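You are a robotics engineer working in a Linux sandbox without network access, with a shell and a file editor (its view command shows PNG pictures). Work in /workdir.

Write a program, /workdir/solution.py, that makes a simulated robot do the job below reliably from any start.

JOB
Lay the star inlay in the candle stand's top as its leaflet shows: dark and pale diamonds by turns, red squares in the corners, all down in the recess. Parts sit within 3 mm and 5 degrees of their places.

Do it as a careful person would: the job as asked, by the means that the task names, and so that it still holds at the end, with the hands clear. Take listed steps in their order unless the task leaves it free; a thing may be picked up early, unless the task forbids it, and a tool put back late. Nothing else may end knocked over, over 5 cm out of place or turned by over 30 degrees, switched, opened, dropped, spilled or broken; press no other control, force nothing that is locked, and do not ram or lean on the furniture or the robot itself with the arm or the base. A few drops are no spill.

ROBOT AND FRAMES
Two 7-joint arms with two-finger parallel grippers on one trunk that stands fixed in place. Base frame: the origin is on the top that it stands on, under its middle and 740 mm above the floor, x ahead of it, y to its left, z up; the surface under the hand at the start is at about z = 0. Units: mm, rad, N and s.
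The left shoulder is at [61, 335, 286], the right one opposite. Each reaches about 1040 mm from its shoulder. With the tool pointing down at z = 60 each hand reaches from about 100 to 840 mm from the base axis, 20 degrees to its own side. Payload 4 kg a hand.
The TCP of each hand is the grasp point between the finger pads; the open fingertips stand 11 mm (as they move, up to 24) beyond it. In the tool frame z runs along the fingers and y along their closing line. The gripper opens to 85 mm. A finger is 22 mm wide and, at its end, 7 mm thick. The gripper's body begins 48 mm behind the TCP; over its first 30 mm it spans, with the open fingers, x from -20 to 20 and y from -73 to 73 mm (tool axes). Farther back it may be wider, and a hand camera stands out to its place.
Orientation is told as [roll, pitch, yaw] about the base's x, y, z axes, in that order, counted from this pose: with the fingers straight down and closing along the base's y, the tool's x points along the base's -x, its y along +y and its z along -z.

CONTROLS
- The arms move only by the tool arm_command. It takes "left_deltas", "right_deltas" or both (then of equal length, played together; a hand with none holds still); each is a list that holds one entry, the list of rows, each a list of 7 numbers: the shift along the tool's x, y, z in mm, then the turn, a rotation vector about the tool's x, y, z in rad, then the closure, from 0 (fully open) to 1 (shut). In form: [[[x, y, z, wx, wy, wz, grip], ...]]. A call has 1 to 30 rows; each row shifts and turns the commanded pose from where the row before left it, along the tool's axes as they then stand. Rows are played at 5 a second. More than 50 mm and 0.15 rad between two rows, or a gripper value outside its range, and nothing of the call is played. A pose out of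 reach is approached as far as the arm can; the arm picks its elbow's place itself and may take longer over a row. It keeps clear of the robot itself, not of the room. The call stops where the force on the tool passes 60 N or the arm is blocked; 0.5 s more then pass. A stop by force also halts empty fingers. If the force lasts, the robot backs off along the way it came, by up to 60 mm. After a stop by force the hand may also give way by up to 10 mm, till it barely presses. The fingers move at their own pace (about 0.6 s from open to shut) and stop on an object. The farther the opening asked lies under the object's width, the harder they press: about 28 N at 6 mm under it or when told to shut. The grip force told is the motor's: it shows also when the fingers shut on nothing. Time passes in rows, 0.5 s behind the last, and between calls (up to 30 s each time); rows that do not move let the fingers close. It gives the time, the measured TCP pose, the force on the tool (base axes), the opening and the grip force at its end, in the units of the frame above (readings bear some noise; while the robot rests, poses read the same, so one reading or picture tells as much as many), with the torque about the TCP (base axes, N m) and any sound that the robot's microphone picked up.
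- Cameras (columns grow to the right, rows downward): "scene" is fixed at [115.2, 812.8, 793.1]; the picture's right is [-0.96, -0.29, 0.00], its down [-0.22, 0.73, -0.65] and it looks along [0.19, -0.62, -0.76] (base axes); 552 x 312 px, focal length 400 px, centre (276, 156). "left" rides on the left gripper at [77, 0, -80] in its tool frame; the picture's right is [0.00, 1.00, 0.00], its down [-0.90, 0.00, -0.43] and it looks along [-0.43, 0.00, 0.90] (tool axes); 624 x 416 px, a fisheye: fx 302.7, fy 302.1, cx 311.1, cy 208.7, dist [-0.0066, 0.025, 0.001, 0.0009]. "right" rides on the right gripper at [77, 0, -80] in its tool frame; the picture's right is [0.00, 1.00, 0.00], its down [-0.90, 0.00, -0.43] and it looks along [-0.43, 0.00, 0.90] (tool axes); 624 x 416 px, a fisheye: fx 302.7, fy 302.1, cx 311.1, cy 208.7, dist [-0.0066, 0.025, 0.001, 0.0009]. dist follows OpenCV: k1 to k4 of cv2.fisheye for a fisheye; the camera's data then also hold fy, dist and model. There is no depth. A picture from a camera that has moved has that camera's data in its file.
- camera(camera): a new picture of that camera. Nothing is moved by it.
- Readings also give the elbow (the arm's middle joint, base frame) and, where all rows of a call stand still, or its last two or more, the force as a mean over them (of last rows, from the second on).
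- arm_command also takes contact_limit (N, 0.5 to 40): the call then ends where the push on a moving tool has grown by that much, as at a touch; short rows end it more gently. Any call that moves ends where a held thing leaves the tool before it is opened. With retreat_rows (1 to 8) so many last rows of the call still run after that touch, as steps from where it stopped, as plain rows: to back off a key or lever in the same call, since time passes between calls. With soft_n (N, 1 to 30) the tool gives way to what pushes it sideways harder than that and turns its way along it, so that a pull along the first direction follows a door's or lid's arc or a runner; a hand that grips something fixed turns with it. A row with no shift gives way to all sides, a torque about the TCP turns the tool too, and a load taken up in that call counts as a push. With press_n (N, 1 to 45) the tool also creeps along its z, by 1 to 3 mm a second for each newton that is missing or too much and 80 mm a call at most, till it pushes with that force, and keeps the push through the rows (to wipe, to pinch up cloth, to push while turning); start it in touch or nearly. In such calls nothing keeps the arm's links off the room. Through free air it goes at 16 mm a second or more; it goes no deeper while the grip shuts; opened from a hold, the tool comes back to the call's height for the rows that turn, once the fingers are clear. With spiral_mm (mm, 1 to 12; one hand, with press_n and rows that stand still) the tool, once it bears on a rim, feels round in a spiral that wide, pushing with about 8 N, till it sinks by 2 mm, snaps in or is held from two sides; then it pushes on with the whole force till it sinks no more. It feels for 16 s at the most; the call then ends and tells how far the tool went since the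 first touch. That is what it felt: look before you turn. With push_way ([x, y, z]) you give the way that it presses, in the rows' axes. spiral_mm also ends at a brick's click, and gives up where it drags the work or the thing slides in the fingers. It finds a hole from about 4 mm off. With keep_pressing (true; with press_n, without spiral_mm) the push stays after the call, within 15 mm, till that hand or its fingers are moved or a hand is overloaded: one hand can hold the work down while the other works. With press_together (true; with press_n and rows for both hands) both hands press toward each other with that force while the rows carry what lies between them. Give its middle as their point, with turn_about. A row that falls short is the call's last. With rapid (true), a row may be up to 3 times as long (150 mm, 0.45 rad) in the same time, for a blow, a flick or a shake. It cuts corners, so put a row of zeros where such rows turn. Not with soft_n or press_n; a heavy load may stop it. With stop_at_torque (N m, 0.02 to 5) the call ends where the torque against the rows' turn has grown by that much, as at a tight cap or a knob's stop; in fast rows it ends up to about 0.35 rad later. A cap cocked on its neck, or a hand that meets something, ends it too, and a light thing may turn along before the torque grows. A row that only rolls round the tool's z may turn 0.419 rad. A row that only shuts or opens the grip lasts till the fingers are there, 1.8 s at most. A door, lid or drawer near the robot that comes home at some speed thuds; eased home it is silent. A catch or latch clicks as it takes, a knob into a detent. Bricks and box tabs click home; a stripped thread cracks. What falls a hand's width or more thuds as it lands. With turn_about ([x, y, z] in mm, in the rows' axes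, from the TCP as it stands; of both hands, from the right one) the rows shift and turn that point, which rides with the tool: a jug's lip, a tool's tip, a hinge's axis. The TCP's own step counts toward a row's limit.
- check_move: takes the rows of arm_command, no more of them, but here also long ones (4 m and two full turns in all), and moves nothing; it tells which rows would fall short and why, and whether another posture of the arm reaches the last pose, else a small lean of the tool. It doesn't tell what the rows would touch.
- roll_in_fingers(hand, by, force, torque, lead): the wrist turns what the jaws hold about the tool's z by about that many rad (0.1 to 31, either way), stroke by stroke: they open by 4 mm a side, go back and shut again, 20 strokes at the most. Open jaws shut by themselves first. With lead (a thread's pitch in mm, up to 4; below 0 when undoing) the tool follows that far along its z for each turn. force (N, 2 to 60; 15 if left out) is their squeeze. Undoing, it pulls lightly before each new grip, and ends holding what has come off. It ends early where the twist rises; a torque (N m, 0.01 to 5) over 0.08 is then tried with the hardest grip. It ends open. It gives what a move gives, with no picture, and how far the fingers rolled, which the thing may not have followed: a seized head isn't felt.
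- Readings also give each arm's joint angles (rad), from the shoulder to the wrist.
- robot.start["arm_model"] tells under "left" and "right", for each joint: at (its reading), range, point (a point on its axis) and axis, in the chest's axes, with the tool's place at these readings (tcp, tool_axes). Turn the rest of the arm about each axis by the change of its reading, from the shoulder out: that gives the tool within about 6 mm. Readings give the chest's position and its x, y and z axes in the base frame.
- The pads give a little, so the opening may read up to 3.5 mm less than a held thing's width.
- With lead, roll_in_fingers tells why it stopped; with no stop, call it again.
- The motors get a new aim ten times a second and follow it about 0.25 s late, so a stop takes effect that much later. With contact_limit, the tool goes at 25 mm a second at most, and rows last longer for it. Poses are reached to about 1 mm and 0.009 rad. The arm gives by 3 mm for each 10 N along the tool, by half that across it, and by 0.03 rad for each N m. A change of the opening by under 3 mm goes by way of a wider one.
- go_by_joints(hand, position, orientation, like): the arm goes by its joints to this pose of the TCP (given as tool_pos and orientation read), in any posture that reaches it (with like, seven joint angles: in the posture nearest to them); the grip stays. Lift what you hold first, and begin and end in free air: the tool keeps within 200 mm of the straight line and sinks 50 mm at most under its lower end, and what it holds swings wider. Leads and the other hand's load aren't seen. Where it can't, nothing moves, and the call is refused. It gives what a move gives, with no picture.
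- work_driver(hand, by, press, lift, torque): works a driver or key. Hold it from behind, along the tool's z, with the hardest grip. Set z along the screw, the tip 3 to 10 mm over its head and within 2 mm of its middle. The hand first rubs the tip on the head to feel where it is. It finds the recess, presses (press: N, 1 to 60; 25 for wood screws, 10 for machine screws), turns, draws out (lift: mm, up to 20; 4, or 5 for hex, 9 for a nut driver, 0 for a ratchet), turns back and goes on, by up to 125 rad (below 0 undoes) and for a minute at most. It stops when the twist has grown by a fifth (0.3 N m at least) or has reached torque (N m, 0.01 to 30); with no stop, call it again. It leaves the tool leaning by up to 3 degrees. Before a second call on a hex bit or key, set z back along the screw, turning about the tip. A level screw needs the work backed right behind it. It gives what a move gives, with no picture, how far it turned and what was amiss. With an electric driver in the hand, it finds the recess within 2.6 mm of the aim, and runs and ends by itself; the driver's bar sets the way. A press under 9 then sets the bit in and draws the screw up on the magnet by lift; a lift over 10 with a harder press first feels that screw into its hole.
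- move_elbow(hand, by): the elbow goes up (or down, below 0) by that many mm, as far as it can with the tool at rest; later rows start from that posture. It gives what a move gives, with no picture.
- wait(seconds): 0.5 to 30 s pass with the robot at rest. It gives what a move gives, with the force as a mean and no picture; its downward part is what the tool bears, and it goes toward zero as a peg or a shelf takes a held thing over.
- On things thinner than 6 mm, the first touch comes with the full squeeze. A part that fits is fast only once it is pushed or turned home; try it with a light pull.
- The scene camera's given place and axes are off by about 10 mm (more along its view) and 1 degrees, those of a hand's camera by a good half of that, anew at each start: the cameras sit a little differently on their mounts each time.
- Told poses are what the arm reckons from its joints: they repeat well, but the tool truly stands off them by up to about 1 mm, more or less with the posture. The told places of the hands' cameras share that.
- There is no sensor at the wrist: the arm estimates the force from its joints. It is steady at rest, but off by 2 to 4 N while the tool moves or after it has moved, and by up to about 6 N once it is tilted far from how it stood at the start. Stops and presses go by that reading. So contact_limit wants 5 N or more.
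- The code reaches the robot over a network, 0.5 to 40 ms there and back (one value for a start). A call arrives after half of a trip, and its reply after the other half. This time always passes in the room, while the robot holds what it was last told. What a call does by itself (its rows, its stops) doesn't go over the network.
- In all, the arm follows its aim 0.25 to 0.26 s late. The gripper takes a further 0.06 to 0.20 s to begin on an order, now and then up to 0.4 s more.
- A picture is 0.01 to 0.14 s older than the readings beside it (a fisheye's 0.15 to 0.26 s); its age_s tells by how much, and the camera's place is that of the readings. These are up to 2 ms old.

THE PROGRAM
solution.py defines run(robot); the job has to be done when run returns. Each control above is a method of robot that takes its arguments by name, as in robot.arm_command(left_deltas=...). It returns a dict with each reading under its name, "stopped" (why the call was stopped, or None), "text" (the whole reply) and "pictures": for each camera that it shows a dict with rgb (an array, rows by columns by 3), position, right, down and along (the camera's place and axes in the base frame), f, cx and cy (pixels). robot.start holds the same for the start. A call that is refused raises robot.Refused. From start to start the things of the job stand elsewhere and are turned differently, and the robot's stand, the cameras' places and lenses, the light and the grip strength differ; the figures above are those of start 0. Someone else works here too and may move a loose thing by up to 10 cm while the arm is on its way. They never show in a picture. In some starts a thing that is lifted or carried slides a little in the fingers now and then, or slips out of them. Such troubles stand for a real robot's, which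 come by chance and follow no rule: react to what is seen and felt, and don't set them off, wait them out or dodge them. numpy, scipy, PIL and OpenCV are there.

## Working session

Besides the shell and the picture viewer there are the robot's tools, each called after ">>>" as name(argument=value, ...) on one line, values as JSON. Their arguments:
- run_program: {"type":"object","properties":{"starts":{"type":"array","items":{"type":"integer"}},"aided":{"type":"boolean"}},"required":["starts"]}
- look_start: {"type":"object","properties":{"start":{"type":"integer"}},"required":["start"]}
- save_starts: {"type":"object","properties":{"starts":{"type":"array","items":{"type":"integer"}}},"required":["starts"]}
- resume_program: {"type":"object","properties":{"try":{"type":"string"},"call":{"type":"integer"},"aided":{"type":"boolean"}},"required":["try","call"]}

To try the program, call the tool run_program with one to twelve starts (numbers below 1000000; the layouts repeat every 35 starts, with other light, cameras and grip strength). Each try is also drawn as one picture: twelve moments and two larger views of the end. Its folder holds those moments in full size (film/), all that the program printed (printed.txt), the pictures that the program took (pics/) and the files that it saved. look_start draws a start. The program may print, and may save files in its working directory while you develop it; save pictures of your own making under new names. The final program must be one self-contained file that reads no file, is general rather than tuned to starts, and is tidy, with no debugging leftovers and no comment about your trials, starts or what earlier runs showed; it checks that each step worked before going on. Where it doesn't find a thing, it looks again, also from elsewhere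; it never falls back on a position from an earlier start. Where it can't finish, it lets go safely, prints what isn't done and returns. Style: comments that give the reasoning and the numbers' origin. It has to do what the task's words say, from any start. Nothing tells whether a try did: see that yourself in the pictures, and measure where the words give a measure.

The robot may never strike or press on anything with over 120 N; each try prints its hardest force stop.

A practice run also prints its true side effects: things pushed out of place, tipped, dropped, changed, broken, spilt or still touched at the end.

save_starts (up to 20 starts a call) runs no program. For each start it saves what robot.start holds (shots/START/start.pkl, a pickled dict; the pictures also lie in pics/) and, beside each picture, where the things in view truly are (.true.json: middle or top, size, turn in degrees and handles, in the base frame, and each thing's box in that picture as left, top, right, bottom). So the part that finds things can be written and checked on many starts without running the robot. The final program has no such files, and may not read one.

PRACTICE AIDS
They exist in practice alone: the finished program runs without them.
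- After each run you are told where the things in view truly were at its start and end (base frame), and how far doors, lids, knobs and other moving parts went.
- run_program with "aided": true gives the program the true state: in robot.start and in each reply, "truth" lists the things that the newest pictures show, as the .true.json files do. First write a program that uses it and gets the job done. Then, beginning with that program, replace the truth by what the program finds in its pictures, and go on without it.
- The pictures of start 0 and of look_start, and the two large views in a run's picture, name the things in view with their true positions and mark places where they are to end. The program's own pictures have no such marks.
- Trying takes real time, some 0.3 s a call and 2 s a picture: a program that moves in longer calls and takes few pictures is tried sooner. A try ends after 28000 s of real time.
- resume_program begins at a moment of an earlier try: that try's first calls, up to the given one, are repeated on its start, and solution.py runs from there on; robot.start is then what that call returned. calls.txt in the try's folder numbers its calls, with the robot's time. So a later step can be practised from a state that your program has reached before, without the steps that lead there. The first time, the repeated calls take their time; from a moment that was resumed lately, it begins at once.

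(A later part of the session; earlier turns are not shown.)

View /workdir/view/a.png

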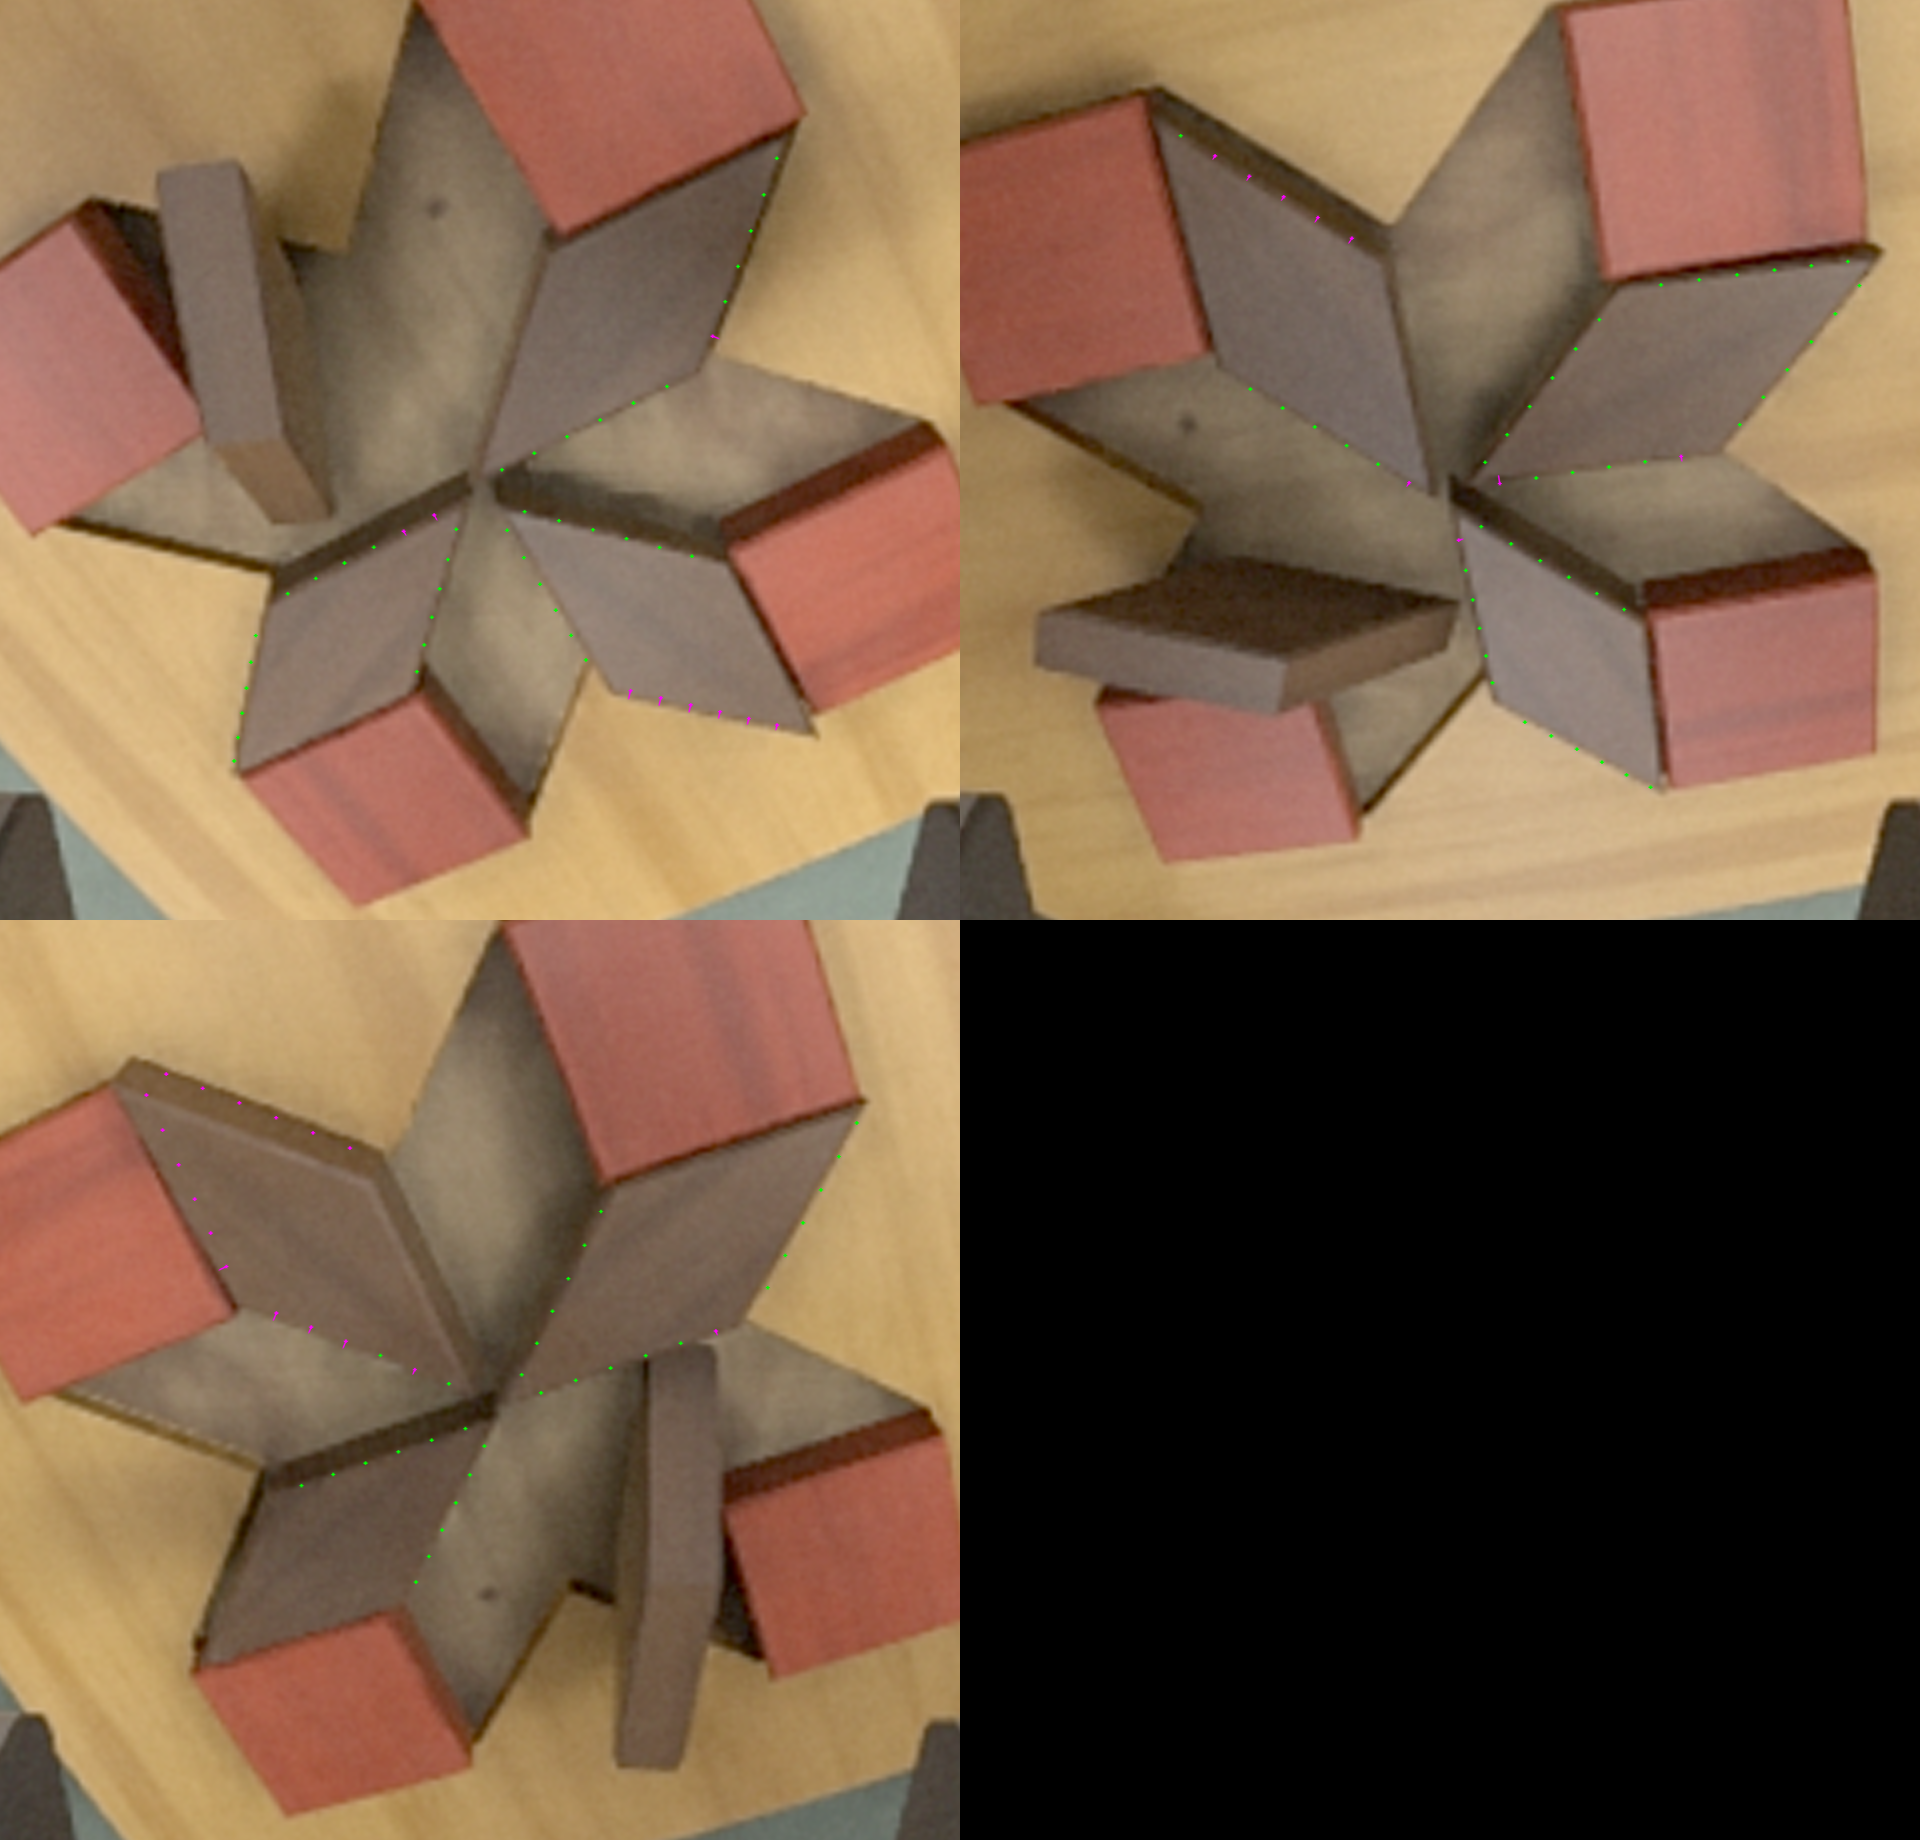

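>>> run_program(starts=[2,4,5,13,19,24])

```text
start 2: the program ran to its end; ended at 482 s after 303 calls; force stops 0; side effects: none; picture: runs/012_start2/film.png
truly, at the start (base frame, mm): candle stand top middle [340.0, 195.0, 14.0], turned -90.0 degrees; walnut diamond middle [233.0, 450.0, 7.0], turned 6.0 degrees; holly diamond middle [164.0, 379.0, 7.0], turned 34.0 degrees; walnut diamond middle [348.0, 413.0, 7.0], turned 96.0 degrees; holly diamond middle [411.0, 496.0, 7.0], turned -104.0 degrees; walnut diamond middle [118.0, 31.0, 7.0], turned -1.0 degrees; holly diamond middle [205.0, -38.0, 7.0], turned -175.0 degrees; walnut diamond middle [305.0, -74.0, 7.0], turned 20.0 degrees; holly diamond middle [304.0, 20.0, 7.0], turned 170.0 degrees; padauk square middle [521.0, 469.0, 7.0], turned -153.0 degrees; padauk square middle [434.0, 399.0, 7.0], turned -78.0 degrees; padauk square middle [453.0, 26.0, 7.0], turned 155.0 degrees; padauk square middle [490.0, -119.0, 7.0], turned -7.0 degrees; inlay leaflet middle [616.0, 170.0, 133.0], turned -91.0 degrees; retaining ring middle [347.0, -165.0, 12.0], turned -90.0 degrees; fluid nozzle middle [273.0, -135.0, 11.0], turned -90.0 degrees
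truly, at the end (base frame, mm): candle stand top middle [340.0, 195.0, 14.0], turned -90.0 degrees; walnut diamond middle [233.0, 450.0, 7.0], turned 6.0 degrees; holly diamond middle [164.0, 379.0, 7.0], turned 34.0 degrees; walnut diamond middle [396.0, -81.0, 15.0], turned 176.0 degrees; holly diamond middle [411.0, 496.0, 7.0], turned -104.0 degrees; walnut diamond middle [118.0, 31.0, 7.0], turned -1.0 degrees; holly diamond middle [205.0, -38.0, 7.0], turned -175.0 degrees; walnut diamond middle [375.0, 210.0, 26.0], turned 23.0 degrees; holly diamond middle [304.0, 20.0, 7.0], turned 170.0 degrees; padauk square middle [289.0, 246.0, 26.0], turned 0.0 degrees; padauk square middle [390.0, 143.0, 26.0], turned -90.0 degrees; padauk square middle [391.0, 245.0, 26.0], turned 180.0 degrees; padauk square middle [289.0, 143.0, 26.0], turned -90.0 degrees; retaining ring middle [347.0, -165.0, 12.0], turned -90.0 degrees; fluid nozzle middle [273.0, -135.0, 11.0], turned -90.0 degrees; air cap middle [283.0, -208.0, 18.0], turned -90.0 degrees
truly, parts that move: right pull-out support slides from 0 (shut) to 260 (open) mm: 0 at the start, 0 to 0 on the way, 0 at the end
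 54 tool (384.3 -90.8 84.7 y178.7 t0.2) w 40.6
 411.0   loose p(535,-34,13) d(116,31,13) d(234,450,13) p(164,378,13) p(197,-217,13) p(203,-39,13) p(304,19,13) p(411,495,13)
Looking again: a dark diamond is no longer where it was.
 411.0 RECOVER
 412.3 INSPECT
 417.6 look 55 tool (341.9 196.4 132.5 y-120.4 t5.8) w 84.6
 417.6   top True (340.0 194.0 23.8 y-0.1 t0.1) sup 1.00 n102
 422.4 look 56 tool (343.9 191.2 132.5 y168.1 t5.9) w 84.6
 422.4   top True (339.7 192.9 23.7 y-0.2 t0.0) sup 1.00 n95
 428.3 look 57 tool (336.6 188.8 132.0 y68.5 t5.8) w 84.6
 428.3   top True (338.9 192.9 24.0 y-0.2 t0.0) sup 1.00 n95
 428.3   SLOT 0 True exp [ 0.15 -0.08] -0.3 col 1.0 | [ 0.16 -0.06  0.  ] [ 0.   0.  -0.2] s1.00 n42 | [ 0.2  -0.05  0.15] [ 0.2  0.5 -0.2] s1.00 n42
 428.3   SLOT 1 True exp [ 0.69 -0.74] -0.3 col 1.0 | [ 0.75 -0.72 -0.  ] [ 0.   0.  -0.2] s0.78 n47 | [ 1.03 -0.61  0.2 ] [-0.1  2.2 -0.7] s0.92 n55
 428.3   SLOT 2 True exp [ 0.63 -0.83] 0.2 col 1.0 | [ 0.62 -1.05 -0.  ] [0.  0.  0.3] s1.00 n60 | [ 0.55 -0.89  0.4 ] [1.9 0.6 0.2] s0.98 n53
 428.3   SLOT 3 True exp [-0.6  -0.73] 0.4 col 1.0 | [-0.63 -0.62  0.  ] [ 0.  -0.   0.4] s0.98 n53 | [-0.68 -0.62  0.14] [ 0.7 -0.2  0.5] s0.98 n53
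 428.3   SLOT 4 True exp [-0.54  0.62] 0.2 col 1.0 | [-0.65  0.56  0.  ] [-0.   0.   0.1] s0.94 n34 | [-0.58  0.53  0.69] [-0.3 -0.9  0.1] s0.94 n34
 428.3 SEEK
 436.6 look 58 tool (378.0 -71.7 225.2 y95.5 t25.1) w 84.6
 443.0 look 59 tool (468.1 27.2 209.6 y24.0 t17.2) w 84.6
 447.8 look 60 tool (202.3 30.3 225.4 y9.2 t25.0) w 84.6
 447.8 SEEK
 455.0 look 61 tool (382.5 446.6 231.1 y102.2 t0.1) w 84.6
 461.2 look 62 tool (140.5 452.2 209.5 y178.6 t17.5) w 84.6
 468.5 look 63 tool (525.3 260.0 415.8 y150.5 t25.0) w 84.6
 468.5   loose p(535,-34,13) d(116,31,13) d(234,450,13) p(165,378,13) d(392,-87,13) p(199,-218,13) p(203,-39,13) p(304,19,13) p(411,495,13)
 468.5 PLAN dark (392.0 -86.9 13.0 y156.1 t0.0) slot 7 cost 1.3 tilt 0 open 40 q [ 0.91  0.75  0.    1.51 -0.    0.88 -0.88]
 472.0   via [[416.0, 71.0, 257.0], [384.0, -87.0, 85.0]]
 480.2 look 64 tool (383.8 -87.6 84.6 y178.6 t0.2) w 40.2
 480.2   loose p(535,-34,13) d(116,31,13) d(234,450,13) p(165,378,13) p(199,-218,13) p(203,-39,13) p(304,19,13) p(411,495,13)
Looking again: a dark diamond is no longer where it was.
Not laid: dark diamond, dark diamond, dark diamond, pale diamond, pale diamond, pale diamond, pale diamond.
























































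END t=482 cpu=79 laid 5 views 65

start 4: the program ran to its end; ended at 573 s after 392 calls; force stops 0; side effects: none; picture: runs/012_start4/film.png
truly, at the start (base frame, mm): candle stand top middle [370.0, 510.0, 14.0], turned -171.0 degrees; walnut diamond middle [116.0, 724.0, 7.0], turned -166.0 degrees; holly diamond middle [123.0, 569.0, 7.0], turned -97.0 degrees; walnut diamond middle [365.0, 694.0, 7.0], turned 9.0 degrees; holly diamond middle [334.0, 764.0, 7.0], turned -31.0 degrees; walnut diamond middle [114.0, 426.0, 7.0], turned 97.0 degrees; holly diamond middle [135.0, 243.0, 7.0], turned -56.0 degrees; walnut diamond middle [284.0, 260.0, 7.0], turned 40.0 degrees; holly diamond middle [380.0, 263.0, 7.0], turned 115.0 degrees; padauk square middle [488.0, 757.0, 7.0], turned -97.0 degrees; padauk square middle [464.0, 689.0, 7.0], turned -85.0 degrees; padauk square middle [467.0, 290.0, 7.0], turned 20.0 degrees; padauk square middle [499.0, 151.0, 7.0], turned -37.0 degrees; retaining ring middle [347.0, 135.0, 12.0], turned -90.0 degrees; air cap middle [283.0, 92.0, 18.0], turned -90.0 degrees; fluid nozzle middle [273.0, 165.0, 11.0], turned -90.0 degrees
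truly, at the end (base frame, mm): candle stand top middle [370.0, 510.0, 14.0], turned -171.0 degrees; walnut diamond middle [349.0, 543.0, 26.0], turned 121.0 degrees; holly diamond middle [332.0, 518.0, 26.0], turned 166.0 degrees; walnut diamond middle [391.0, 476.0, 26.0], turned -58.0 degrees; holly diamond middle [379.0, 546.0, 26.0], turned -105.0 degrees; walnut diamond middle [336.0, 489.0, 26.0], turned 32.0 degrees; holly diamond middle [360.0, 472.0, 26.0], turned 76.0 degrees; walnut diamond middle [404.0, 530.0, 26.0], turned 31.0 degrees; holly diamond middle [408.0, 500.0, 26.0], turned 166.0 degrees; padauk square middle [412.0, 568.0, 26.0], turned -81.0 degrees; padauk square middle [312.0, 552.0, 26.0], turned -81.0 degrees; padauk square middle [428.0, 467.0, 26.0], turned 99.0 degrees; padauk square middle [327.0, 451.0, 26.0], turned -81.0 degrees; inlay leaflet middle [619.0, 495.0, 133.0], turned -90.0 degrees; fluid nozzle middle [273.0, 165.0, 11.0], turned -90.0 degrees; retaining ring middle [347.0, 135.0, 12.0], turned -90.0 degrees
truly, parts that move: right pull-out support slides from 0 (shut) to 260 (open) mm: 0 at the start, 0 to 0 on the way, 0 at the end
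0.65  0.38  0.66] [-1.1  0.1 -0.7] s1.00 n48
 554.2 SEEK
 554.2 SEEK
 554.2 INSPECT
 562.5 look 84 tool (361.9 508.8 129.0 y124.5 t5.3) w 85.2
 562.5   top True (368.8 508.3 23.9 y8.7 t0.1) sup 1.00 n65
 567.3 look 85 tool (366.1 502.0 129.3 y-164.5 t5.5) w 85.2
 567.3   top True (369.9 508.3 23.9 y8.7 t0.1) sup 0.94 n85
 573.3 look 86 tool (375.9 506.6 129.4 y-64.2 t5.7) w 85.2
 573.3   top True (369.9 509.0 24.2 y8.8 t0.1) sup 1.00 n71
 573.3   SLOT 0 True exp [ 0.77 -0.45] 0.5 col 1.0 | [ 0.64 -0.43  0.  ] [0.  0.  0.3] s0.93 n43 | [ 1.17 -0.48  0.37] [0.4 3.  0.3] s0.93 n55
 573.3   SLOT 1 True exp [ 0.46 -1.04] 0.1 col 1.0 | [ 0.48 -0.82 -0.  ] [ 0.   0.  -0.1] s1.00 n36 | [ 0.35 -1.18  0.3 ] [2.2 0.  0.1] s1.00 n42
 573.3   SLOT 2 True exp [ 0.46 -0.7 ] -0.1 col 1.0 | [ 0.55 -0.7   0.  ] [ 0. -0.  0.] s1.00 n30 | [ 0.25 -0.66  0.36] [ 0.7 -0.3  0.3] s1.00 n30
 573.3   SLOT 3 True exp [ 0.81 -0.57] -0.2 col 1.0 | [ 0.75 -0.58 -0.  ] [ 0.   0.  -0.3] s1.00 n30 | [ 0.93 -0.52 -0.37] [-0.8  0.6 -0.5] s1.00 n30
 573.3   SLOT 4 True exp [-0.65 -0.77] 0.8 col 1.0 | [ 0.14 -0.37  0.  ] [-0. -0.  1.] s0.92 n33 | [-0.49 -0.57  0.88] [ 1.7 -0.4  1.3] s0.91 n39
 573.3   SLOT 5 False exp [-0.82  0.97] -0.1 col 1.0 | [-0.8  0.9  0. ] [-0.  -0.  -0.1] s0.50 n6 | [-0.88  0.49  0.75] [-2.7 -1.8  0. ] s0.92 n22
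 573.3   SLOT 6 True exp [1.27 0.25] 0.0 col 1.0 | [1.29 0.21 0.  ] [-0.  -0.   0.4] s1.00 n18 | [1.22 0.37 0.5 ] [-0.5 -0.1  0.6] s1.00 n18
 573.3   SLOT 7 False exp [1.57 0.06] 1.0 col 1.0 | [ 1.8   0.07 -0.  ] [0. 0. 1.] s0.97 n31 | [ 2.44 -0.24  0.1 ] [4.1 2.4 0.3] s1.00 n48
 573.3   SLOT 8 True exp [-1.45  0.67] -1.2 col 1.0 | [-1.13  0.49  0.  ] [ 0.  -0.  -1.1] s0.84 n42 | [-1.25  0.86  0.62] [-4.8 -0.5 -1.3] s1.00 n60
 573.3   SLOT 9 True exp [-0.09  0.6 ] -0.4 col 1.0 | [0.01 0.76 0.  ] [-0.  -0.  -0.8] s0.94 n51 | [-0.16  0.71  0.73] [-1.4  0.7 -0.7] s0.98 n53
 573.3   SLOT 10 True exp [ 0.52 -1.23] -0.3 col 1.0 | [ 0.78 -1.13  0.  ] [ 0.   0.  -0.1] s0.93 n28 | [ 0.82 -1.07  0.87] [-1.4  1.  -0.2] s1.00 n30
 573.3   SLOT 11 True exp [-0.24  0.02] -0.3 col 1.0 | [-0.38  0.14  0.  ] [-0.  -0.  -0.4] s1.00 n42 | [-0.71  0.39  0.8 ] [-1.3 -0.  -0.6] s1.00 n48
 573.3   fallen dark (349.3 542.0 37.0 y120.0 t0.0) -> (349.8 540.5 33.0 y120.2 t1.4) s0.93 n56
 573.3   fallen dark (391.3 474.0 37.0 y120.0 t0.0) -> (389.9 474.4 32.2 y121.4 t8.7) s0.91 n60
The star is laid.
























































END t=573 cpu=80 laid 12 views 87

start 5: the program ran to its end; ended at 480 s after 322 calls; force stops 0; side effects: none; picture: runs/012_start5/film.png
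truly, at the start (base frame, mm): candle stand top middle [333.0, 493.0, 14.0], turned -91.0 degrees; walnut diamond middle [165.0, 715.0, 7.0], turned -179.0 degrees; holly diamond middle [148.0, 638.0, 7.0], turned 59.0 degrees; walnut diamond middle [303.0, 690.0, 7.0], turned 174.0 degrees; holly diamond middle [378.0, 773.0, 7.0], turned 133.0 degrees; walnut diamond middle [161.0, 436.0, 7.0], turned 51.0 degrees; holly diamond middle [286.0, 234.0, 7.0], turned 125.0 degrees; walnut diamond middle [387.0, 264.0, 7.0], turned 88.0 degrees; holly diamond middle [306.0, 316.0, 7.0], turned 1.0 degrees; padauk square middle [496.0, 752.0, 7.0], turned 154.0 degrees; padauk square middle [409.0, 691.0, 7.0], turned -69.0 degrees; padauk square middle [452.0, 318.0, 7.0], turned -89.0 degrees; padauk square middle [447.0, 212.0, 7.0], turned -10.0 degrees; air cap middle [283.0, 92.0, 18.0], turned -90.0 degrees; retaining ring middle [347.0, 135.0, 12.0], turned -90.0 degrees; head gasket middle [205.0, 92.0, 18.0], turned -90.0 degrees
truly, at the end (base frame, mm): candle stand top middle [333.0, 492.0, 14.0], turned -91.0 degrees; walnut diamond middle [421.0, 239.0, 7.0], turned 120.0 degrees; holly diamond middle [378.0, 773.0, 7.0], turned 133.0 degrees; walnut diamond middle [161.0, 436.0, 7.0], turned 51.0 degrees; holly diamond middle [286.0, 234.0, 7.0], turned 125.0 degrees; walnut diamond middle [349.0, 455.0, 26.0], turned 111.0 degrees; holly diamond middle [306.0, 316.0, 7.0], turned 1.0 degrees; padauk square middle [283.0, 544.0, 26.0], turned 179.0 degrees; padauk square middle [385.0, 542.0, 26.0], turned -91.0 degrees; padauk square middle [384.0, 440.0, 26.0], turned -91.0 degrees; padauk square middle [281.0, 442.0, 26.0], turned 89.0 degrees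; retaining ring middle [347.0, 135.0, 12.0], turned -90.0 degrees; fluid nozzle middle [273.0, 165.0, 11.0], turned -90.0 degrees; air cap middle [283.0, 92.0, 18.0], turned -90.0 degrees; air baffle middle [205.0, 165.0, 5.0], turned -90.0 degrees; head gasket middle [205.0, 92.0, 18.0], turned -90.0 degrees
truly, parts that move: right pull-out support slides from 0 (shut) to 260 (open) mm: 0 at the start, 0 to 0 on the way, 0 at the end
0.3 col 1.0 | [ 1.   -0.93 -0.  ] [ 0.   0.  -0.3] s0.90 n43 | [ 1.06 -1.29 -0.24] [1.7 0.2 0. ] s1.00 n48
 410.1   SLOT 3 True exp [ 0.56 -0.79] 0.7 col 1.0 | [ 0.69 -0.93 -0.  ] [0.  0.  0.4] s1.00 n40 | [ 0.78 -1.02 -0.55] [ 0.8 -0.1  0.4] s1.00 n36
 410.1   SLOT 5 False exp [1.74 1.33] 0.3 col 1.0 | [1.54 1.39 0.  ] [-0.  -0.   0.5] s0.90 n38 | [1.2  1.19 0.89] [-3.6 -2.7 -0.4] s0.97 n37
 410.1   SLOT 7 True exp [1.72 0.33] 0.4 col 1.0 | [ 2.05  0.25 -0.  ] [-0.   0.   0.1] s0.77 n24 | [ 1.54 -0.06 -1.31] [-0.7 -0.2 -0.1] s0.84 n26
 410.1   fallen dark (317.1 529.4 37.0 y112.5 t0.0) -> (317.7 528.1 32.5 y110.1 t8.4) s0.90 n45
 410.1   fallen dark (375.7 508.1 37.0 y67.5 t0.0) -> (369.8 507.4 22.3 y70.7 t7.8) s0.23 n11
 410.1   fallen dark (374.2 497.7 37.0 y90.0 t0.0) -> (372.5 504.4 17.6 y93.3 t9.9) s0.25 n10
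 410.1 PUT_ASIDE
 426.3 look 57 tool (253.7 736.7 84.3 y-156.6 t0.3) w 38.7
 426.3   loose p(534,683,13) p(378,773,13) p(286,234,13) d(160,436,13) p(147,637,13) p(306,316,13) d(318,528,32) d(261,740,13)
 426.3 SEEK
 426.3 SEEK
 426.3 PLAN dark (317.7 528.1 32.5 y110.1 t8.4) slot 4 cost 3.0 tilt 0 open 40 q [-0.64  0.3  -0.    2.36  0.01  0.34  1.46]
 432.5 look 58 tool (314.6 515.8 104.3 y132.5 t8.7) w 39.9
 438.6 look 59 tool (319.9 522.1 49.2 y133.8 t8.5) w 29.7
 438.6   hold True moved [ 0.03 -0.6   0.  ] yaw -2.4 sup 0.63 n27 tell 23 at [-7.2  -0.94 16.84]
 440.3   picked None w 29.7 35.7
 440.3 PUT_ASIDE
 448.9 STOP stopped in row 14 (left hand): the force on the tool changed by as much as was asked; the commanded pose now lies on the row's line, as far along as the tool got (423.3 253.3 31.7 y112.6 t0.3) [0.9, -1.3, 2.6]
 451.7 look 60 tool (422.6 253.1 84.6 y112.6 t0.2) w 40.5
 451.7 PLAN dark (420.1 258.9 12.4 y90.6 t0.0) slot 4 cost 1.0 tilt 0 open 40 q [ 0.17  0.48  0.    2.1  -0.    0.56  0.99]
 455.0 look 61 tool (416.9 265.2 84.2 y113.1 t0.2) w 40.5
 460.9 look 62 tool (417.5 266.0 29.1 y112.1 t0.2) w 29.1
 460.9   hold True moved [ 0.09  0.12 -0.02] yaw 0.6 sup 0.94 n44 tell 33 at [ 7.2   0.15 17.13]
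 462.6   picked 4 w 29.1 32.8
 468.5 look 63 tool (365.3 501.5 89.1 y-136.8 t0.3) w 29.1
 468.5   unmoved 0.55
Looking again: the dark diamond has slid in the fingers.
 468.5 PUT_ASIDE
 479.2 look 64 tool (414.1 243.5 85.3 y141.8 t0.2) w 38.7
Not laid: dark diamond, dark diamond, dark diamond, pale diamond, pale diamond, pale diamond, pale diamond.
























































END t=480 cpu=70 laid 5 views 65

start 13: the program ran to its end; ended at 343 s after 217 calls; force stops 0; side effects: none; picture: runs/012_start13/film.png
truly, at the start (base frame, mm): candle stand top middle [340.0, 495.0, 14.0], turned -90.0 degrees; walnut diamond middle [90.0, 710.0, 7.0], turned -90.0 degrees; holly diamond middle [302.0, 754.0, 7.0], turned -110.0 degrees; walnut diamond middle [347.0, 675.0, 7.0], turned -5.0 degrees; holly diamond middle [416.0, 762.0, 7.0], turned 57.0 degrees; walnut diamond middle [168.0, 293.0, 7.0], turned 73.0 degrees; holly diamond middle [263.0, 236.0, 7.0], turned 105.0 degrees; walnut diamond middle [353.0, 255.0, 7.0], turned -143.0 degrees; holly diamond middle [378.0, 340.0, 7.0], turned -166.0 degrees; padauk square middle [520.0, 787.0, 7.0], turned -62.0 degrees; padauk square middle [451.0, 655.0, 7.0], turned 64.0 degrees; padauk square middle [470.0, 303.0, 7.0], turned -148.0 degrees; padauk square middle [433.0, 130.0, 7.0], turned 68.0 degrees; inlay leaflet middle [619.0, 495.0, 133.0], turned -90.0 degrees; retaining ring middle [347.0, 135.0, 12.0], turned -90.0 degrees; air cap middle [283.0, 92.0, 18.0], turned -90.0 degrees
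truly, at the end (base frame, mm): candle stand top middle [341.0, 494.0, 14.0], turned -90.0 degrees; walnut diamond middle [90.0, 710.0, 7.0], turned -90.0 degrees; holly diamond middle [302.0, 754.0, 7.0], turned -110.0 degrees; walnut diamond middle [347.0, 675.0, 7.0], turned -5.0 degrees; holly diamond middle [416.0, 762.0, 7.0], turned 57.0 degrees; walnut diamond middle [168.0, 293.0, 7.0], turned 73.0 degrees; holly diamond middle [263.0, 236.0, 7.0], turned 105.0 degrees; padauk square middle [520.0, 787.0, 7.0], turned -62.0 degrees; padauk square middle [392.0, 544.0, 26.0], turned 90.0 degrees; padauk square middle [392.0, 443.0, 26.0], turned -90.0 degrees; padauk square middle [200.0, 682.0, 7.0], turned 180.0 degrees; right pull-out support middle [399.0, 912.0, -54.0], slid to 0.0 (shut 0.0, open 260.0); dusty shelf board middle [295.0, 1100.0, 25.0], turned -89.0 degrees
truly, parts that move: right pull-out support slides from 0 (shut) to 260 (open) mm: 0 at the start, 0 to 0 on the way, 0 at the end
p True (341.5 492.8 23.9 y0.0 t0.1) sup 1.00 n82
 285.6 look 37 tool (333.2 505.5 136.9 y-64.0 t5.7) w 41.2
 285.6   top True (341.3 494.0 23.7 y0.5 t0.1) sup 1.00 n98
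 285.6   loose d(91,709,13) p(206,82,13) p(535,296,13) p(416,760,13) p(532,689,13) r(520,787,13) p(262,236,13) d(354,252,13) p(302,753,13) p(378,339,13) d(348,674,13) d(169,291,13)
 285.6   SLOT 0 True exp [ 0.04 -0.53] -0.1 col 1.0 | [ 0.06 -0.54  0.  ] [-0.   0.  -0.2] s0.93 n50 | [ 0.08 -0.52  0.06] [-0.3  0.5 -0.3] s0.93 n50
 285.6   SLOT 3 True exp [ 0.51 -0.88] 0.7 col 1.0 | [ 0.52 -1.1  -0.  ] [0.  0.  0.8] s0.94 n34 | [ 0.53 -1.16 -0.04] [ 2.2 -0.4  0.5] s0.98 n41
 285.6 PUT_ASIDE
 285.6   via [[346.0, 395.0, 135.0], [480.0, 175.0, 85.0]]
 304.0 look 38 tool (480.3 172.7 85.6 y-89.4 t9.9) w 51.2
 304.0   loose d(91,709,13) p(206,82,13) p(535,296,13) p(416,760,13) p(532,689,13) r(520,787,13) p(262,236,13) d(348,674,13) p(302,753,13) d(169,291,13) p(378,339,13) r(481,160,12) d(353,255,13)
 304.0 SEEK
 304.0 SEEK
 304.0 PLAN red (480.7 160.1 12.5 y90.9 t0.0) slot 1 cost 0.8 tilt 0 open 52 q [ 0.37  0.62  0.    1.8  -0.    0.72 -1.96]
 309.3 look 39 tool (480.8 164.7 83.4 y-89.4 t0.2) w 52.4
 315.3 look 40 tool (481.1 164.6 27.3 y-89.8 t0.2) w 41.6
 315.3   hold True moved [-0.36  0.64 -0.06] yaw -0.4 sup 1.00 n44 tell 36 at [-5.06  0.03 15.43]
 317.0   picked 1 w 41.6 31.6
 317.0   via [[440.0, 305.0, 85.0], [289.0, 550.0, 87.0]]
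 323.7 look 41 tool (289.9 550.2 86.9 y-89.3 t0.1) w 41.6
 323.7   unmoved 1.00
 323.7   top True (341.3 493.6 24.0 y0.0 t0.1) sup 1.00 n73
 326.9 STOP stopped in row 7 (left hand): the force on the tool changed by as much as was asked; the commanded pose now lies on the row's line, as far along as the tool got (292.1 548.3 50.6 y-89.9 t0.2) [1.4, -1.7, 1.4]
 328.6 look 42 tool (292.6 548.4 70.6 y-89.9 t0.1) w 41.6
 328.6   unmoved 0.92
 328.6   top True (341.3 493.6 24.3 y0.0 t0.1) sup 1.00 n71
 331.4 STOP stopped in row 7 (left hand): the force on the tool changed by as much as was asked; the commanded pose now lies on the row's line, as far along as the tool got (292.3 548.0 50.5 y-89.9 t0.3) [0.1, -1.1, 1.8]
Looking again: the red square doesn't go in.
 332.1 PUT_ASIDE
 341.7 look 43 tool (200.5 685.6 83.8 y-89.9 t0.2) w 51.2
Not laid: red square, red square, dark diamond, dark diamond, dark diamond, dark diamond, pale diamond, pale diamond, pale diamond, pale diamond.
























































END t=343 cpu=62 laid 2 views 44

start 19: the program ran to its end; ended at 613 s after 411 calls; force stops 0; side effects: none; picture: runs/012_start19/film.png
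truly, at the start (base frame, mm): candle stand top middle [340.0, 195.0, 14.0], turned -90.0 degrees; walnut diamond middle [156.0, 457.0, 7.0], turned 117.0 degrees; holly diamond middle [195.0, 379.0, 7.0], turned -7.0 degrees; walnut diamond middle [380.0, 379.0, 7.0], turned -5.0 degrees; holly diamond middle [284.0, 468.0, 7.0], turned 3.0 degrees; walnut diamond middle [258.0, 11.0, 7.0], turned -4.0 degrees; holly diamond middle [148.0, 43.0, 7.0], turned 91.0 degrees; walnut diamond middle [331.0, -32.0, 7.0], turned 86.0 degrees; holly diamond middle [419.0, 24.0, 7.0], turned 5.0 degrees; padauk square middle [425.0, 475.0, 7.0], turned -108.0 degrees; padauk square middle [460.0, 413.0, 7.0], turned -179.0 degrees; padauk square middle [438.0, -46.0, 7.0], turned -79.0 degrees; padauk square middle [427.0, -171.0, 7.0], turned 137.0 degrees; retaining ring middle [347.0, -165.0, 12.0], turned -90.0 degrees; fluid nozzle middle [273.0, -135.0, 11.0], turned -90.0 degrees; inlay leaflet middle [619.0, 202.0, 133.0], turned -92.0 degrees
truly, at the end (base frame, mm): candle stand top middle [340.0, 196.0, 14.0], turned -90.0 degrees; walnut diamond middle [304.0, 180.0, 26.0], turned 23.0 degrees; holly diamond middle [355.0, 231.0, 26.0], turned -113.0 degrees; walnut diamond middle [325.0, 232.0, 26.0], turned -68.0 degrees; holly diamond middle [305.0, 210.0, 26.0], turned -23.0 degrees; walnut diamond middle [377.0, 211.0, 26.0], turned 22.0 degrees; holly diamond middle [325.0, 160.0, 26.0], turned 67.0 degrees; walnut diamond middle [355.0, 159.0, 26.0], turned 112.0 degrees; holly diamond middle [377.0, 180.0, 27.0], turned -23.0 degrees; padauk square middle [290.0, 247.0, 26.0], turned 0.0 degrees; padauk square middle [392.0, 247.0, 26.0], turned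 180.0 degrees; padauk square middle [391.0, 144.0, 26.0], turned -90.0 degrees; padauk square middle [289.0, 145.0, 26.0], turned 90.0 degrees; inlay leaflet middle [633.0, 205.0, 133.0], turned -88.0 degrees; fluid nozzle middle [273.0, -135.0, 11.0], turned -90.0 degrees; air baffle middle [205.0, -135.0, 5.0], turned -90.0 degrees
truly, parts that move: right pull-out support slides from 0 (shut) to 260 (open) mm: 0 at the start, 0 to 0 on the way, 0 at the end
342.5 196.9 130.6 y-120.1 t5.7) w 85.1
 602.8   top True (340.0 196.2 23.9 y-0.0 t0.1) sup 0.98 n63
 607.5 look 88 tool (341.0 194.6 130.7 y168.8 t5.8) w 85.1
 607.5   top True (340.2 195.6 23.9 y-0.1 t0.1) sup 0.89 n65
 613.5 look 89 tool (338.6 196.0 131.2 y68.8 t5.7) w 85.1
 613.5   top True (339.9 196.1 23.8 y-0.1 t0.0) sup 1.00 n60
 613.5   SLOT 0 True exp [0.59 0.23] -0.2 col 1.0 | [0.79 0.11 0.  ] [-0.   0.  -0.3] s0.94 n33 | [0.97 0.21 0.35] [-1.   1.8 -0.4] s1.00 n48
 613.5   SLOT 1 True exp [-0.57 -0.83] -0.1 col 1.0 | [-0.56 -0.9  -0.  ] [ 0. -0.  0.] s0.90 n36 | [-0.82 -1.27  0.18] [ 2.3 -0.7  0.3] s1.00 n54
 613.5   SLOT 2 True exp [ 0.67 -0.47] 0.1 col 1.0 | [ 0.68 -0.39 -0.  ] [-0.   0.   0.1] s1.00 n36 | [ 0.73 -0.38 -0.08] [-0.2  0.3  0.1] s1.00 n36
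 613.5   SLOT 3 True exp [ 0.8  -0.37] -0.0 col 1.0 | [ 0.82 -0.63  0.  ] [ 0.   0.  -0.1] s0.89 n48 | [ 0.78 -0.73  0.56] [ 1.6  0.2 -0.1] s0.94 n51
 613.5   SLOT 4 True exp [ 0.57 -0.96] 1.5 col 1.0 | [ 0.73 -0.4   0.  ] [ 0.  -0.  -0.6] s0.62 n26 | [-0.39 -0.39 -0.03] [ 0.5 -3.7 -0.3] s0.86 n36
 613.5   SLOT 5 False exp [-1.15 -0.01] -0.5 col 1.0 | [-1.14 -0.03  0.  ] [-0.  -0.  -0.4] s0.50 n6 | [-1.01 -0.34  1.02] [-0.8 -0.6 -0.3] s1.00 n12
 613.5   SLOT 6 True exp [-0.52 -0.62] 0.1 col 1.0 | [-0.26 -0.84  0.  ] [ 0.  -0.   1.1] s0.98 n42 | [ 0.34 -1.02  0.22] [5.9 0.9 1. ] s0.96 n45
 613.5   SLOT 7 True exp [-0.21 -0.38] -0.4 col 1.0 | [-0.38 -0.33  0.  ] [ 0.  -0.  -0.6] s0.98 n47 | [-0.6  -0.29  0.42] [ 1.  -0.6 -0.3] s1.00 n48
 613.5   SLOT 8 True exp [-0.57 -0.5 ] -0.7 col 1.0 | [-0.67 -0.51  0.  ] [ 0.  -0.  -0.4] s1.00 n30 | [-0.66 -0.79  0.93] [-0.2 -0.2 -0.3] s1.00 n30
 613.5   SLOT 9 True exp [-0.88 -0.08] -0.9 col 1.0 | [-0.86  0.21  0.  ] [-0.   0.  -1.2] s0.94 n50 | [-1.13  0.31  0.59] [-2.5  0.4 -1.1] s1.00 n54
 613.5   SLOT 10 True exp [-0.31 -0.31] -0.5 col 1.0 | [-0.31 -0.29  0.  ] [ 0.  -0.  -0.6] s1.00 n22 | [-0.28 -0.24  0.34] [ 0.5  0.4 -0.8] s1.00 n22
 613.5   SLOT 11 False exp [0. 0.] 0.0 col 1.0 | [-1.21 -1.59  0.  ] [ 0. -0. -1.] s0.85 n17 | [ 0.34 -1.28  2.09] [ 5.3 -3.  -0.1] s0.98 n47
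 613.5   fallen dark (325.1 233.6 37.0 y112.5 t0.0) -> (325.8 230.4 32.0 y112.2 t0.0) s0.88 n53
 613.5   fallen pale (377.1 177.6 37.0 y157.5 t0.0) -> (375.7 179.9 33.8 y157.0 t7.1) s0.99 n71
 613.5 SEEK
 613.5 SEEK
Looking again: the hand can't get at the pale diamond.
Not laid: pale diamond.
























































END t=614 cpu=85 laid 11 views 90

start 24: the program ran to its end; ended at 525 s after 352 calls; force stops 0; side effects: none; picture: runs/012_start24/film.png
truly, at the start (base frame, mm): candle stand top middle [340.0, 195.0, 14.0], turned -90.0 degrees; walnut diamond middle [244.0, 409.0, 7.0], turned 6.0 degrees; holly diamond middle [154.0, 271.0, 7.0], turned -93.0 degrees; walnut diamond middle [367.0, 390.0, 7.0], turned 177.0 degrees; holly diamond middle [361.0, 475.0, 7.0], turned -104.0 degrees; walnut diamond middle [136.0, 95.0, 7.0], turned 168.0 degrees; holly diamond middle [274.0, -71.0, 7.0], turned 106.0 degrees; walnut diamond middle [213.0, -6.0, 7.0], turned -93.0 degrees; holly diamond middle [376.0, 4.0, 7.0], turned -12.0 degrees; padauk square middle [514.0, 475.0, 7.0], turned 84.0 degrees; padauk square middle [449.0, 379.0, 7.0], turned -100.0 degrees; padauk square middle [463.0, -16.0, 7.0], turned -162.0 degrees; padauk square middle [471.0, -159.0, 7.0], turned 34.0 degrees; inlay leaflet middle [619.0, 195.0, 133.0], turned -90.0 degrees; retaining ring middle [347.0, -165.0, 12.0], turned -90.0 degrees; fluid nozzle middle [273.0, -135.0, 11.0], turned -90.0 degrees
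truly, at the end (base frame, mm): candle stand top middle [264.0, 38.0, 13.0], turned -89.0 degrees; walnut diamond middle [244.0, 409.0, 7.0], turned 6.0 degrees; holly diamond middle [154.0, 271.0, 7.0], turned -93.0 degrees; walnut diamond middle [300.0, 54.0, 25.0], turned 24.0 degrees; holly diamond middle [361.0, 475.0, 7.0], turned -104.0 degrees; walnut diamond middle [192.0, 20.0, 33.0], turned 155.0 degrees; holly diamond middle [275.0, -101.0, 7.0], turned 141.0 degrees; walnut diamond middle [280.0, 3.0, 24.0], turned -68.0 degrees; holly diamond middle [350.0, -90.0, 7.0], turned 24.0 degrees; padauk square middle [212.0, 87.0, 26.0], turned -89.0 degrees; padauk square middle [214.0, -15.0, 24.0], turned 1.0 degrees; padauk square middle [316.0, -12.0, 24.0], turned -179.0 degrees; padauk square middle [313.0, 90.0, 26.0], turned 91.0 degrees; air baffle middle [205.0, -135.0, 5.0], turned -90.0 degrees; fluid nozzle middle [273.0, -135.0, 11.0], turned -90.0 degrees; head gasket middle [205.0, -208.0, 18.0], turned -90.0 degrees
truly, parts that move: right pull-out support slides from 0 (shut) to 260 (open) mm: 0 at the start, 0 to 0 on the way, 0 at the end
s0.35 n19
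 446.9   fallen dark (377.1 209.4 37.0 y7.5 t0.0) -> (377.9 211.5 18.7 y18.8 t9.2) s0.35 n21
 446.9 PUT_ASIDE
 463.7 look 58 tool (127.3 -120.9 83.5 y-7.9 t0.3) w 39.2
 463.7   loose p(531,0,13) p(363,476,13) d(245,410,13) p(275,-72,13) p(377,4,13) p(155,272,13) d(119,-120,13) d(137,96,13)
 463.7 SEEK
 463.7 SEEK
 463.7 PLAN dark (119.4 -120.3 13.2 y149.9 t0.0) slot 4 cost 0.9 tilt 0 open 40 q [1.45 0.62 0.   1.8  0.   0.73 1.82]
 467.6 look 59 tool (111.8 -119.3 84.6 y-7.9 t0.3) w 40.0
 473.8 look 60 tool (111.5 -119.6 29.9 y-7.4 t0.2) w 29.2
 473.8   hold True moved [-0.12  0.23  0.03] yaw 0.0 sup 0.92 n44 tell 33 at [-7.82  0.54 16.58]
 475.6   picked 4 w 29.2 18.3
 481.5 look 61 tool (373.2 204.4 88.0 y44.9 t0.3) w 29.2
 481.5   unmoved 0.85
 481.5   top True (341.0 195.2 23.8 y-0.1 t0.0) sup 1.00 n78
 485.1 look 62 tool (370.6 203.1 49.3 y44.9 t0.3) w 29.2
 485.1   unmoved 0.94
 485.1   top True (341.1 195.0 23.9 y-0.1 t0.1) sup 1.00 n73
 491.1   settled True [ 0.34 -0.26 -0.43] rot [-0.52 -3.55 -1.46] F [-4.1, 1.2, 0.3]
 495.0 look 63 tool (374.4 204.3 106.9 y45.0 t0.4) w 35.2
 495.0   top True (341.1 195.1 23.7 y-0.1 t0.0) sup 0.97 n87
 495.0   SLOT 4 True exp [1.28 0.04] 0.0 col 1.0 | [ 0.99 -0.34 -0.  ] [-0.   0.  -0.6] s0.88 n21
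 495.0 PLAN dark (137.1 96.2 12.8 y168.3 t0.0) slot 6 cost 3.6 tilt 34 open 40 q [ 0.09  0.72 -0.69  2.16 -0.04  0.77  2.25]
 500.6 look 64 tool (182.7 105.0 86.5 y10.7 t33.8) w 40.4
 500.6   loose p(531,0,13) p(363,476,13) d(245,410,13) p(377,4,13) d(136,96,13) p(155,272,13) p(275,-72,13)
 507.3 look 65 tool (145.9 97.6 31.3 y11.7 t33.9) w 29.2
 507.3   hold True moved [-0.21  0.33 -0.13] yaw -0.4 sup 0.78 n31 tell 24 at [-2.62  0.91 20.82]
 509.3   picked 6 w 29.2 17.8
 511.9 look 66 tool (330.8 204.7 90.2 y45.2 t33.9) w 29.2
 511.9   unmoved 0.79
 511.9   top True (341.0 195.3 23.5 y-0.0 t0.1) sup 1.00 n65
 515.7 look 67 tool (314.7 187.4 52.4 y45.3 t33.9) w 29.2
 515.7   unmoved 0.46
Looking again: the dark diamond has slid in the fingers.
 515.7 PUT_ASIDE
 521.7 STOP stopped in row 3 (left hand): the force on the tool changed by as much as was asked; the commanded pose now lies on the row's line, as far along as the tool got (196.4 16.1 59.7 y-7.1 t33.9) [1.6, -0.2, 2.6]
 524.5 look 68 tool (217.1 15.3 86.4 y-7.2 t33.9) w 39.2
Not laid: dark diamond, dark diamond, pale diamond, pale diamond, pale diamond, pale diamond.
























































END t=524 cpu=73 laid 6 views 69
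```

```bash
cd /workdir; ls -la --time-style=full-iso runs/012_start*/printed.txt
```

```text
-rw-r--r-- 1 agent agent 13092 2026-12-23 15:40:20.591765377 +0000 runs/012_start13/printed.txt
-rw-r--r-- 1 agent agent 28502 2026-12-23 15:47:15.463782876 +0000 runs/012_start19/printed.txt
-rw-r--r-- 1 agent agent 16520 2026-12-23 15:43:46.695774070 +0000 runs/012_start2/printed.txt
-rw-r--r-- 1 agent agent 17996 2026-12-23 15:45:30.547778451 +0000 runs/012_start24/printed.txt
-rw-r--r-- 1 agent agent 25139 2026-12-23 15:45:49.379779245 +0000 runs/012_start4/printed.txt
-rw-r--r-- 1 agent agent 16231 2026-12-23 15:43:58.055774549 +0000 runs/012_start5/printed.txt
```

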